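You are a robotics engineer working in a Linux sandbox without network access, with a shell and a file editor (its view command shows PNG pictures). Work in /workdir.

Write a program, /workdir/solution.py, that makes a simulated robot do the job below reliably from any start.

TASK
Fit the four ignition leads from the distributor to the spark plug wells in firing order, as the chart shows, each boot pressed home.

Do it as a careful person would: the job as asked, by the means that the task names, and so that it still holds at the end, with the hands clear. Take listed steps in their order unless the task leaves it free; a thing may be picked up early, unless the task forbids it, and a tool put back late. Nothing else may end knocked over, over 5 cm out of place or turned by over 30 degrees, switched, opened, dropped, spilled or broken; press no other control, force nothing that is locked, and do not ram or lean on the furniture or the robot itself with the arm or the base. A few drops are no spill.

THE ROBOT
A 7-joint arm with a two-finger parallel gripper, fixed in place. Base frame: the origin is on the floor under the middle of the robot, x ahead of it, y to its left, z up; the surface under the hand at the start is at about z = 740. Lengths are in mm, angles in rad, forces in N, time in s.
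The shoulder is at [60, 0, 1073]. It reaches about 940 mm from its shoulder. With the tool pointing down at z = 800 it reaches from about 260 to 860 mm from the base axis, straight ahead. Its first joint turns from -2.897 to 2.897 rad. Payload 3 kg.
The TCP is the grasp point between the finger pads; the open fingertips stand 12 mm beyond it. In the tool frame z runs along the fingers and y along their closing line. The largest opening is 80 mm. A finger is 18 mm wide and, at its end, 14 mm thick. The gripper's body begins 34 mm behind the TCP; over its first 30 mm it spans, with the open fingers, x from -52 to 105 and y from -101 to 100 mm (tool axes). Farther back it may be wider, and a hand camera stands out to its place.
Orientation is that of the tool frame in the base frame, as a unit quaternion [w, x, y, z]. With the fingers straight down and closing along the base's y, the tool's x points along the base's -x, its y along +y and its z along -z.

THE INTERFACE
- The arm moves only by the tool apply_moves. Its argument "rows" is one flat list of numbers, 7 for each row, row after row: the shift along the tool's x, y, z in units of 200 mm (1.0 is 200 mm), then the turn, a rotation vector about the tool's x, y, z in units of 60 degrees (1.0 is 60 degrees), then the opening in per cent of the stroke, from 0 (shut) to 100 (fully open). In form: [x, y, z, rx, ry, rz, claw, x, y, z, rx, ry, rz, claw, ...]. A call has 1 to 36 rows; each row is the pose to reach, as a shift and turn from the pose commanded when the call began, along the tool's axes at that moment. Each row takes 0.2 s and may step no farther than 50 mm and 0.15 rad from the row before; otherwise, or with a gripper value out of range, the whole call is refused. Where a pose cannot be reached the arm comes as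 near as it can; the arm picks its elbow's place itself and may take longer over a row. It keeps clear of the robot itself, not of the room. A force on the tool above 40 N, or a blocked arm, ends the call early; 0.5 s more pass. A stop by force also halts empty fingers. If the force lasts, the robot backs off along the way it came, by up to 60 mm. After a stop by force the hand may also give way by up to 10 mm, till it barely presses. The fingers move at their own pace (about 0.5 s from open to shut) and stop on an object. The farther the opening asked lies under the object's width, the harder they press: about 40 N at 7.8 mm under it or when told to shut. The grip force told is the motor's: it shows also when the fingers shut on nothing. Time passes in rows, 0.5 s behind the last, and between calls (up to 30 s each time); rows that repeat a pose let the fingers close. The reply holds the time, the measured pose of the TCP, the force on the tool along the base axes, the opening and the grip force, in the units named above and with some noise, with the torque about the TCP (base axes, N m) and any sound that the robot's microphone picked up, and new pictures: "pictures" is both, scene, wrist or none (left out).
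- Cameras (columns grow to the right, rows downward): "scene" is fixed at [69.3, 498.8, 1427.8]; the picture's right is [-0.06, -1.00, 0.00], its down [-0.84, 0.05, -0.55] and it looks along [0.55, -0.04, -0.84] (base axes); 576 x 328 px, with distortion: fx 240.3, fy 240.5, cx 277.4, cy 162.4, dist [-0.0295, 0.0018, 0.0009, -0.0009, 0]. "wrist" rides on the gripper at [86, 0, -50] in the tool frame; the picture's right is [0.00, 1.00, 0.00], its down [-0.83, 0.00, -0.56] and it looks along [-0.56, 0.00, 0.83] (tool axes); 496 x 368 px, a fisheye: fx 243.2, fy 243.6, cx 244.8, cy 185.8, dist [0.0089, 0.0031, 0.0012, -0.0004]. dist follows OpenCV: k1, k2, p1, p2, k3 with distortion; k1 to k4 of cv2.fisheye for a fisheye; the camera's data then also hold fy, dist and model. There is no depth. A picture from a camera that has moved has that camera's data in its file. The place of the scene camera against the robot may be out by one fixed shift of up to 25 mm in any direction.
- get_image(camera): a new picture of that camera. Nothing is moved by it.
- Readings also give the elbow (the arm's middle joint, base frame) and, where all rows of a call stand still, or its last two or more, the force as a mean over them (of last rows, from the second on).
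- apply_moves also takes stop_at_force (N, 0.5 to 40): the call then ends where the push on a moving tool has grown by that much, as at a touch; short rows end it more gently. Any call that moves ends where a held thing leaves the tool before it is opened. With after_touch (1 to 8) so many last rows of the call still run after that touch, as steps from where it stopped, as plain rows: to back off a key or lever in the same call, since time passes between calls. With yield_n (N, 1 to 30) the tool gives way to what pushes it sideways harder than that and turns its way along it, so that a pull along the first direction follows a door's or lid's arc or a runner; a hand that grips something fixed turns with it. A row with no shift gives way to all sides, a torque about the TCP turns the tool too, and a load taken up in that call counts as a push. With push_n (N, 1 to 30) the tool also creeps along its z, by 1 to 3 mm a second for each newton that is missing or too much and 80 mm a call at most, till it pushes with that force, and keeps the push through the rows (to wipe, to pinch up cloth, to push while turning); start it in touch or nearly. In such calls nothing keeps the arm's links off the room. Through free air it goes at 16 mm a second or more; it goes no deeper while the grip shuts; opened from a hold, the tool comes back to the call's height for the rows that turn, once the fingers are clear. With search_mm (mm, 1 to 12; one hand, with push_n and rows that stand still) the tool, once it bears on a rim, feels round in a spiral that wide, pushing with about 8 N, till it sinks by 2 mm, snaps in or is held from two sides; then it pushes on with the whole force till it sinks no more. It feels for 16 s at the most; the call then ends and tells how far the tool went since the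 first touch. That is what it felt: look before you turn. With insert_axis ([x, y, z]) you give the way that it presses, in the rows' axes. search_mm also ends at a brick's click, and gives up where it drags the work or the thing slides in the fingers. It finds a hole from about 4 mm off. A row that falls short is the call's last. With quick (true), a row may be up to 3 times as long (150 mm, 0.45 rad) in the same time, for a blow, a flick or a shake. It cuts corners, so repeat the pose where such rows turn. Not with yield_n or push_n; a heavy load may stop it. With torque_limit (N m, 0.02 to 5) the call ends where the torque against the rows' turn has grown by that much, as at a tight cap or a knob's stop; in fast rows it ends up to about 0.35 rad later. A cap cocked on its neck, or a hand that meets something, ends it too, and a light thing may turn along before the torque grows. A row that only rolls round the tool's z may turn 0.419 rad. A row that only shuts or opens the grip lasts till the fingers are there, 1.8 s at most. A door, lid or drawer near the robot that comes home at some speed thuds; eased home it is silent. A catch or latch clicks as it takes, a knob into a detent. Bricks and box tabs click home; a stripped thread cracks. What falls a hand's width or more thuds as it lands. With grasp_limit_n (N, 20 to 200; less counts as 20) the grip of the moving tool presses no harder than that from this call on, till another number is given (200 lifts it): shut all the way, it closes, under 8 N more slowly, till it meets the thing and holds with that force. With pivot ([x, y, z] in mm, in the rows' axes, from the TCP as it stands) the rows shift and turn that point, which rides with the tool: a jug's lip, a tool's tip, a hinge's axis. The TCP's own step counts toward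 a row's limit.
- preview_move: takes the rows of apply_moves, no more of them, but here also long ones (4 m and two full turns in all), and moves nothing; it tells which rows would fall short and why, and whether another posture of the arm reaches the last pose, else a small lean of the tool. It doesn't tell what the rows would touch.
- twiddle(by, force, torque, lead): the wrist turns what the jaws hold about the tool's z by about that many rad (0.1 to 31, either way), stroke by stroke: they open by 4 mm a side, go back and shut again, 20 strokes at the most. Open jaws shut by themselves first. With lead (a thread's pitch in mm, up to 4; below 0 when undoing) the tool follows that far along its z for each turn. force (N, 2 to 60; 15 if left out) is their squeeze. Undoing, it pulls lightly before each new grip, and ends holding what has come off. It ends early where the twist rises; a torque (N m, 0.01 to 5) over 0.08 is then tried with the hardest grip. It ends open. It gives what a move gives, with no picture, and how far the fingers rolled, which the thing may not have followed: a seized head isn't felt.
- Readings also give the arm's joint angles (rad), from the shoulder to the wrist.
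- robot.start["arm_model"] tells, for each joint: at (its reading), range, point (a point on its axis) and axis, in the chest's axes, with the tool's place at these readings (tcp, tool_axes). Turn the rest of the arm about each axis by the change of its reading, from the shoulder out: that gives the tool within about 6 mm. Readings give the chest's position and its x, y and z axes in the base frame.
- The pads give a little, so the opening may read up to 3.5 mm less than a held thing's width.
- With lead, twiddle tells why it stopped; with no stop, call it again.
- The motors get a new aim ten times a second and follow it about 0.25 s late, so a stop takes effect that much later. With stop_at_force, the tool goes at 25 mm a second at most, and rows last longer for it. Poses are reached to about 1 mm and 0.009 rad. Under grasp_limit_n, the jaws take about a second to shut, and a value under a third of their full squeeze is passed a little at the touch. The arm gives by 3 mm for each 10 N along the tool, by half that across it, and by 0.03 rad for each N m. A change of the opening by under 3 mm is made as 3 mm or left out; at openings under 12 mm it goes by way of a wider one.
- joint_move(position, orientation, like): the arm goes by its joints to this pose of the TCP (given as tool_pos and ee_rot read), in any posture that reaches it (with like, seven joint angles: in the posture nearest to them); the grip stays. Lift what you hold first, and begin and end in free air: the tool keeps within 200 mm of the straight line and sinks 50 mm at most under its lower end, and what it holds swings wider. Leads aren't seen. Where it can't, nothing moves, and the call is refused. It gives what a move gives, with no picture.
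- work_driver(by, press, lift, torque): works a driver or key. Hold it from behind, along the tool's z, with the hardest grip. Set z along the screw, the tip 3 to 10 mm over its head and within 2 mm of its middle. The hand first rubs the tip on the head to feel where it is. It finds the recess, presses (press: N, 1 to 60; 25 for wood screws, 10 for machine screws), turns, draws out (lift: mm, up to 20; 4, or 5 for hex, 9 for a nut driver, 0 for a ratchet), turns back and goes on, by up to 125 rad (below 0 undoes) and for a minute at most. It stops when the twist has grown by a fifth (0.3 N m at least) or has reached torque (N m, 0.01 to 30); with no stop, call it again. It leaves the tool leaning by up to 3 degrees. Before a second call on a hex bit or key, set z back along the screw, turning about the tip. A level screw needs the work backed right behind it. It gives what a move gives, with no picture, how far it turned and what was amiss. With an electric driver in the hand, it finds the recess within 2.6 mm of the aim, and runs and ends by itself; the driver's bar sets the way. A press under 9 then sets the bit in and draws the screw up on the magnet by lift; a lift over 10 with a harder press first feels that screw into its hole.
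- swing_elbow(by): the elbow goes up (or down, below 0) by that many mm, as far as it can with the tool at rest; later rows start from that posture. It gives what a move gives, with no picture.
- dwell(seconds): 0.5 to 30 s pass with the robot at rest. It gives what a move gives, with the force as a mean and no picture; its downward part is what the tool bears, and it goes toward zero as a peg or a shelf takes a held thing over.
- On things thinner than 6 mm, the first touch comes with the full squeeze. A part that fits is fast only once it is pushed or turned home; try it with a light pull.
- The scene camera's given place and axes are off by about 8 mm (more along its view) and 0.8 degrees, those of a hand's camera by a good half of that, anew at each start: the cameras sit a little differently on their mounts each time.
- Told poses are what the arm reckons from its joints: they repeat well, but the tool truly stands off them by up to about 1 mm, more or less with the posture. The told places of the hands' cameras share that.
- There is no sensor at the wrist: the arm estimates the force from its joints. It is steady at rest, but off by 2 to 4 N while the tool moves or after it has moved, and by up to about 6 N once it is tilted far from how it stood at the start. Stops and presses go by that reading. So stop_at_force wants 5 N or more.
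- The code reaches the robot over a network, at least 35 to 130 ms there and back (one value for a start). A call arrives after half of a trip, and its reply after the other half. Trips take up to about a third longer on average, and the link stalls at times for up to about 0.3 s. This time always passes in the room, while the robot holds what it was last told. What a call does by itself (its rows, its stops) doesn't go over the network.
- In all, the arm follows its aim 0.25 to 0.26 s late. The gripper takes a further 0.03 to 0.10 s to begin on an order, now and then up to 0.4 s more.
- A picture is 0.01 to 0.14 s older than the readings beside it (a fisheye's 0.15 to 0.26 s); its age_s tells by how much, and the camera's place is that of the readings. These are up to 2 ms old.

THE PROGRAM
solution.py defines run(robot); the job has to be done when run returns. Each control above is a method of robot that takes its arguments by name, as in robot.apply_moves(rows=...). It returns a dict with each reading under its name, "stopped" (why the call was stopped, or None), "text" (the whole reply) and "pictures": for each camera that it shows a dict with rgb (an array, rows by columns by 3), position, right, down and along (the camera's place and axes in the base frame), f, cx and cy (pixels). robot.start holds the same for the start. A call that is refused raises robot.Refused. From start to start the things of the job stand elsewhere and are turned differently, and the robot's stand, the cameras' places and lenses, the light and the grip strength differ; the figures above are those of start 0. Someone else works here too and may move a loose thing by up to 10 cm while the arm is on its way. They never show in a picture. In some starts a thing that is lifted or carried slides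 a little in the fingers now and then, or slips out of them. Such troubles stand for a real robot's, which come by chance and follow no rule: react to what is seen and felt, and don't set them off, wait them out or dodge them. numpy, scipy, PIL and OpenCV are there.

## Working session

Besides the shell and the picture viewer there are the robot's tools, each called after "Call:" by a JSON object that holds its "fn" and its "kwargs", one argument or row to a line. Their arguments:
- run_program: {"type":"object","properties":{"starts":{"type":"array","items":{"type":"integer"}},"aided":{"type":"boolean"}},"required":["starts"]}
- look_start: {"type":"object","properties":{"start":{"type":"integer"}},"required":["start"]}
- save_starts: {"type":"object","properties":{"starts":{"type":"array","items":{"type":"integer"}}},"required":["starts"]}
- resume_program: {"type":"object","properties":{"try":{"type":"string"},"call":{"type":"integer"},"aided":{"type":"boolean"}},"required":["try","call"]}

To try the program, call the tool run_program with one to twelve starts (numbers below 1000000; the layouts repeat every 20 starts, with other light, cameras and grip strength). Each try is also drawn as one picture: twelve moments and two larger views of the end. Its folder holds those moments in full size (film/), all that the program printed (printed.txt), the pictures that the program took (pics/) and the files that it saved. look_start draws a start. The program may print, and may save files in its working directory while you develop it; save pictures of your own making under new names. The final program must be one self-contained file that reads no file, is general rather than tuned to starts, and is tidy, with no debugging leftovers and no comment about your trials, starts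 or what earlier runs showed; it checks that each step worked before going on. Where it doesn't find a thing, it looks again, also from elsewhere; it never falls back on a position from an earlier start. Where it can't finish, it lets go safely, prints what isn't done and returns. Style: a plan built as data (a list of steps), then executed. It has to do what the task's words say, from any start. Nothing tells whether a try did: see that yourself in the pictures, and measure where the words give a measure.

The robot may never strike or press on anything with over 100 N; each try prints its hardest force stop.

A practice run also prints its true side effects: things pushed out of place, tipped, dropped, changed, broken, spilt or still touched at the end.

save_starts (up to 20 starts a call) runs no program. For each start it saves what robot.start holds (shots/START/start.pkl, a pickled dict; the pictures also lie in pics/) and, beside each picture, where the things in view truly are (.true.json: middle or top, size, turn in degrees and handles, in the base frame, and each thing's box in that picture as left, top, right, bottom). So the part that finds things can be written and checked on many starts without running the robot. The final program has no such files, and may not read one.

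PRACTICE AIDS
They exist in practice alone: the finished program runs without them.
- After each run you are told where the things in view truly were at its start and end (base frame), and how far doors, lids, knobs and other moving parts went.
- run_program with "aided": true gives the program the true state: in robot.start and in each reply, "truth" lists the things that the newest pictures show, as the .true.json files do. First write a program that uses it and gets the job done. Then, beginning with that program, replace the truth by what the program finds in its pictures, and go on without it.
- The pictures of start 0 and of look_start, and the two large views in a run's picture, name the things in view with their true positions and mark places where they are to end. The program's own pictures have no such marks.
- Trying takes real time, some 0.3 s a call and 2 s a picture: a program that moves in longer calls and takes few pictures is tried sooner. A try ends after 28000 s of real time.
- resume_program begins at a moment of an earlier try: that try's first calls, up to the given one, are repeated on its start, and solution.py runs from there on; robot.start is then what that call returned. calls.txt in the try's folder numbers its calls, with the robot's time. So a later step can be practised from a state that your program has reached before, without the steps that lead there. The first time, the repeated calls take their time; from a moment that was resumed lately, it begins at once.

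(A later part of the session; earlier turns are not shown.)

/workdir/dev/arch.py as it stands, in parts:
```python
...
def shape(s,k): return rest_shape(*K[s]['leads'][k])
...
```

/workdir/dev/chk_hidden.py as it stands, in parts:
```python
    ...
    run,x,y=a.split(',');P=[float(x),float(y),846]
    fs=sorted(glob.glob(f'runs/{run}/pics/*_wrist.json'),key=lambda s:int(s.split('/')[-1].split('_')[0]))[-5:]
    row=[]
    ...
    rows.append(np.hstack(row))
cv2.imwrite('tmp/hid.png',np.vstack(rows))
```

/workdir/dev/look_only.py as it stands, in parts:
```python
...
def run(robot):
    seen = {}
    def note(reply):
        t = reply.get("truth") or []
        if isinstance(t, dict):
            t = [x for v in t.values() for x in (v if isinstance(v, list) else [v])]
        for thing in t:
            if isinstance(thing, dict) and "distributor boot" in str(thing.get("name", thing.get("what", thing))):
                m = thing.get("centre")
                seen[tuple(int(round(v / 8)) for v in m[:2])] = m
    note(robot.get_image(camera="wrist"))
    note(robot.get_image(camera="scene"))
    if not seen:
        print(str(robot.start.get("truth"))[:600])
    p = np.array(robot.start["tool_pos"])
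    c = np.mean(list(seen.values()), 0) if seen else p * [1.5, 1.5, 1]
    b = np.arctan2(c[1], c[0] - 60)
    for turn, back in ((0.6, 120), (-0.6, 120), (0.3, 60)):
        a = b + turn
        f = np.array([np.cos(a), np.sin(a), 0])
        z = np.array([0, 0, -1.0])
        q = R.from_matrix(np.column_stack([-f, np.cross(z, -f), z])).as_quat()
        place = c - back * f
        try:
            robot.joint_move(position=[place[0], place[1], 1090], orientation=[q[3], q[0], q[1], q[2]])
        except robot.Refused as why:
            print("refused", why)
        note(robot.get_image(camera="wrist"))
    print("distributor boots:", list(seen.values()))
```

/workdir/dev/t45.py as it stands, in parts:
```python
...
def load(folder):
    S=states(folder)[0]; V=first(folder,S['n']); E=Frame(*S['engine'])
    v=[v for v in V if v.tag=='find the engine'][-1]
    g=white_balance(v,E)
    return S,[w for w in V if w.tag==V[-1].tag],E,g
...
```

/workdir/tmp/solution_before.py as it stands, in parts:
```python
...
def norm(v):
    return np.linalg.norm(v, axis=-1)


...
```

```bash
cd /workdir && cmp solution.py runs/045_start432/solution.py && cmp solution.py runs/044_start400/solution.py && echo "solution.py is the tested one"; grep -n "^PIN\|^PLUG\|^HOME_WITHIN" -A2 solution.py | head -20; grep -n "def press_home" -A28 solution.py; grep -n "def is_home" -A8 solution.py; grep -o '"name": "distributor boot"[^}]*' shots/3/pics/000_wrist.true.json | head -1
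```

```text
solution.py is the tested one
459:PLUG = Kind("plug boot", 9.5, 6.0, 28.0, "rubber")
460:PIN = Kind("distributor boot", 8.0, 3.25, 15.0, "brass")
461-CABLE = Kind("cable", CABLE_RADIUS, CABLE_RADIUS, 8.0, "cable")  # a piece of cable is taken like a thin boot
462-
--
1981:HOME_WITHIN = 3.0  # a boot that seems to stand farther out of its seat is not home
1982-
1983-
1884:    def press_home(self, seat, hold):
1885-        """Press an entered boot till it snaps; True if it does. One that jams is let loose to right itself."""
1886-        arm, snaps, axes = self.arm, self.arm.heard["snap"], self.arm.pose[1]
1887-        for count, (force, wobble) in enumerate(PRESSES):
1888-            had_snapped = arm.heard["snap"] > snaps
1889-            left = self.press(seat, axes, force, wobble)
1890-            if arm.force[2] > 8:
1891-                arm.follow([(arm.pose[0] + ARM_GIVE * arm.force, arm.pose[1])])
1892-            if arm.heard["snap"] == snaps and (count or left < -2):
1893-                arm.set_jaws(2 * seat.kind.radius + 5)
1894-                self.held, standing = hold, seat.raised(np.clip(left, 5, seat.kind.tip_length))
1895-                arm.follow([aligned(axes, hold, standing)], step=3, swivel=0.05, stop_at_force=10)
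1896-                arm.set_jaws(0)
1897-            if had_snapped or (arm.heard["snap"] > snaps and left < 1.2) or not arm.holding:
1898-                break
1899-        return arm.heard["snap"] > snaps
1900-
1901-    def is_open(self, path):
1902-        """Whether the arm can follow this path without the hand's body meeting anything solid."""
1903-        return self.room.body_gap(*unzipped(path)).min() > 2 and self.arm.can_follow(path)
1904-
1905-    def ways_up(self, shift):
1906-        """Ways out of the cables for the open hand that begin with this shift, the steepest first."""
1907-        planner, (place, axes) = self.planner, self.arm.pose
1908-        for share, rise in ((1, 130), (1, 50), (1, 0), (0.6, 0), (0, 0)):
1909-            start = place + share * shift
1910-            yield planner.through((start, axes), (start + rise * UP, axes), planner.aloft((start, axes)))
1911-        inward = unit(self.arm.kinematics.shoulder - place)
1912-        for length, way in product((150, 60), unit([UP - axes[:, 2], UP, inward - axes[:, 2], UP + inward])):
886:    def is_home(self, number, kind):
887-        return number in self.fitted and self.fitted[number].boots.get(kind) is self.seats[number, kind]
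888-
889-    def is_entered(self, number, kind):
890-        boot, mouth = self.fitted[number].boots.get(kind), self.seats[number, kind].shoulder
891-        return boot is not None and norm((boot.tip - mouth)[:2]) < 3 and boot.tip[2] < mouth[2] - 1.5
892-
893-    def burial(self, lead):
894-        """How much a loose lead lies under others; below 0 for one that lies on the engine."""
"name": "distributor boot", "centre": [85.0, 700.0, 748.0], "size": [16.0, 16.0, 49.0], "yaw": -67.0, "tilt": 90, "foot_top_z": [740.0, 756.0], "box": [438, -50, 453, -37]
```

```bash
cd /workdir && cat > dev/chk_height.py <<'EOF'
import json,glob,numpy as np,cv2
def proj(c,P):
    d=P-np.array(c['position'])
    x,y,z=d@np.array(c['right']),d@np.array(c['down']),d@np.array(c['along'])
    r=np.hypot(x,y);th=np.arctan2(r,z);k=c['dist']
    td=th*(1+k[0]*th**2+k[1]*th**4+k[2]*th**6+k[3]*th**8)
    return (c['cx']+c['f']*td*x/r).astype('f4'),(c['cy']+c['fy']*td*y/r).astype('f4')
runs={'044_start411':([468.7,624.2],{4}),'045_start414':([504.2,518.1],{2}),'045_start432':([504.3,588.7],{2,4}),'045_start412':([504.3,588.7],set())}
off={1:(0,-28.3),2:(28.3,0),3:(-28.3,0),4:(0,28.3)}
rows=[];S=4
for run,(c0,hid) in runs.items():
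    fs=sorted(glob.glob(f'runs/{run}/pics/*_wrist.json'),key=lambda s:int(s.split('/')[-1].split('_')[0]))
    row=[]
    for f,tw in ((fs[-3],(1,3,4)),(fs[-1],(2,1,3))):
        c=json.load(open(f));im=cv2.imread(f[:-4]+'png')
        for t in tw:
            p=np.r_[np.add(c0,off[t]),0];d=p-c['position'];a=np.array([d[1],-d[0],0]);a/=np.linalg.norm(a)
            zz,ss=np.meshgrid(np.arange(890,825,-1/S),np.arange(-20,20,1/S),indexing='ij')
            P=p+ss[...,None]*a+zz[...,None]*[0,0,1]
            cr=cv2.remap(im,*proj(c,P),cv2.INTER_CUBIC);cr=(255*(cr/255.)**0.55).astype(np.uint8)
            for z in range(830,890,5):
                y=(890-z)*S;cv2.line(cr,(0,y),(160 if z==870 else 12,y),(0,255,0),1)
            cv2.putText(cr,f"{run[-3:]} lead{t}{' HID' if t in hid else ''}",(2,255),0,.5,(0,255,255),1);cr[:,-2:]=0
            row.append(cr)
        row.append(np.zeros((cr.shape[0],20,3),np.uint8))
    rows.append(np.hstack(row))
cv2.imwrite('tmp/hid.png',np.vstack(rows))
EOF
python dev/chk_height.py
```

```text
(no output)
```

View /workdir/tmp/hid.png

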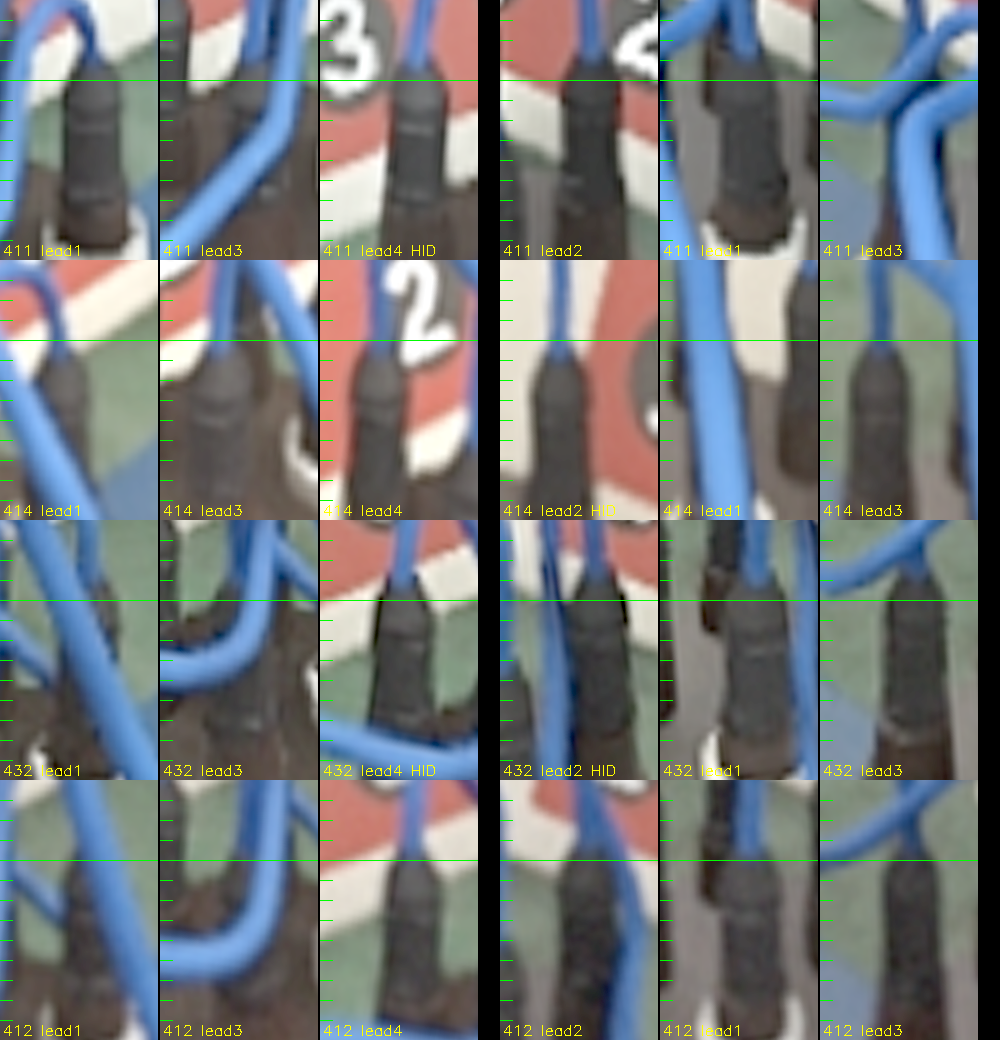

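```bash
cd /workdir && cat > dev/chk_chart.py <<'EOF'
import json,glob,numpy as np,cv2
tiles=[]
for run in sorted(glob.glob('runs/04[45]_start*')):
    fs=sorted(glob.glob(run+'/pics/*_wrist.json'),key=lambda s:int(s.split('/')[-1].split('_')[0]))[:12]
    best=None
    for f in fs:
        im=cv2.imread(f[:-4]+'png');h=cv2.cvtColor(im,cv2.COLOR_BGR2HSV)
        m=((h[...,2]>165)&(h[...,1]<70)).astype(np.uint8);m[270:]=0
        n,l,st,ce=cv2.connectedComponentsWithStats(m)
        if n<2: continue
        i=1+st[1:,4].argmax();c=json.load(open(f))
        score=st[i,4]*np.exp(-np.sum((ce[i]-[248,170])**2)/2/90**2)
        if best is None or score>best[0]: best=(score,im,st[i],c)
    _,im,(x,y,w,h,_),c=best
    cr=cv2.resize(im[max(y-5,0):y+h+25,x:x+w],(250,230),interpolation=cv2.INTER_CUBIC)
    if c['down'][2]>0: cr=cr[::-1,::-1].copy()
    cv2.putText(cr,run[-3:],(2,14),0,.5,(255,0,0),2);tiles.append(cr)
cv2.imwrite('tmp/charts.png',np.vstack([np.hstack(tiles[i:i+6]) for i in range(0,24,6)]))
EOF
python dev/chk_chart.py; cmp solution.py runs/045_start432/solution.py && echo same
```

```text
same
```

View /workdir/tmp/charts.png

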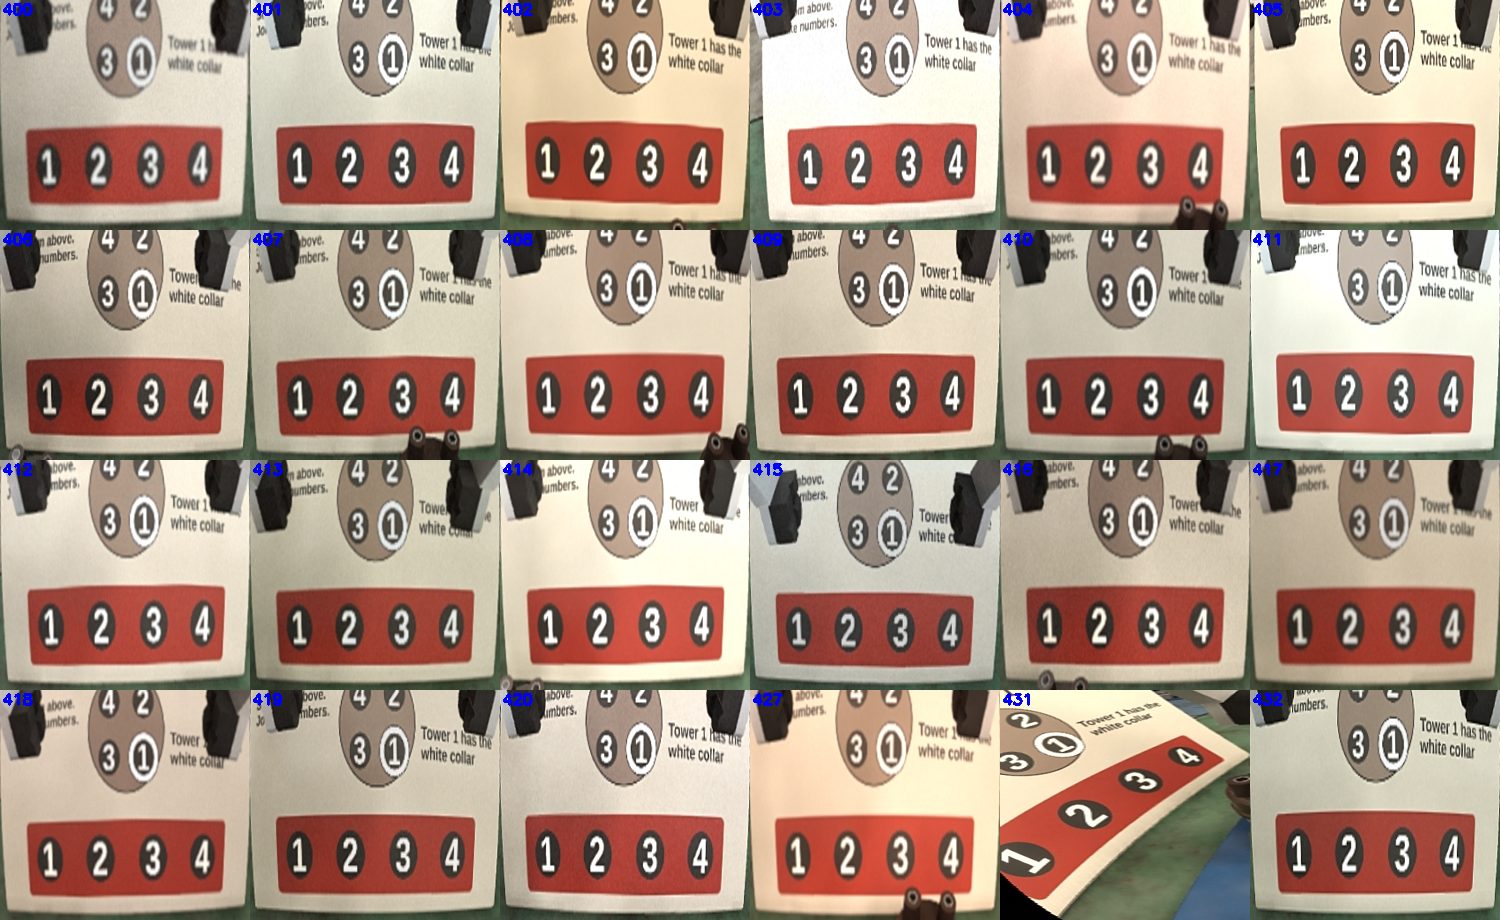

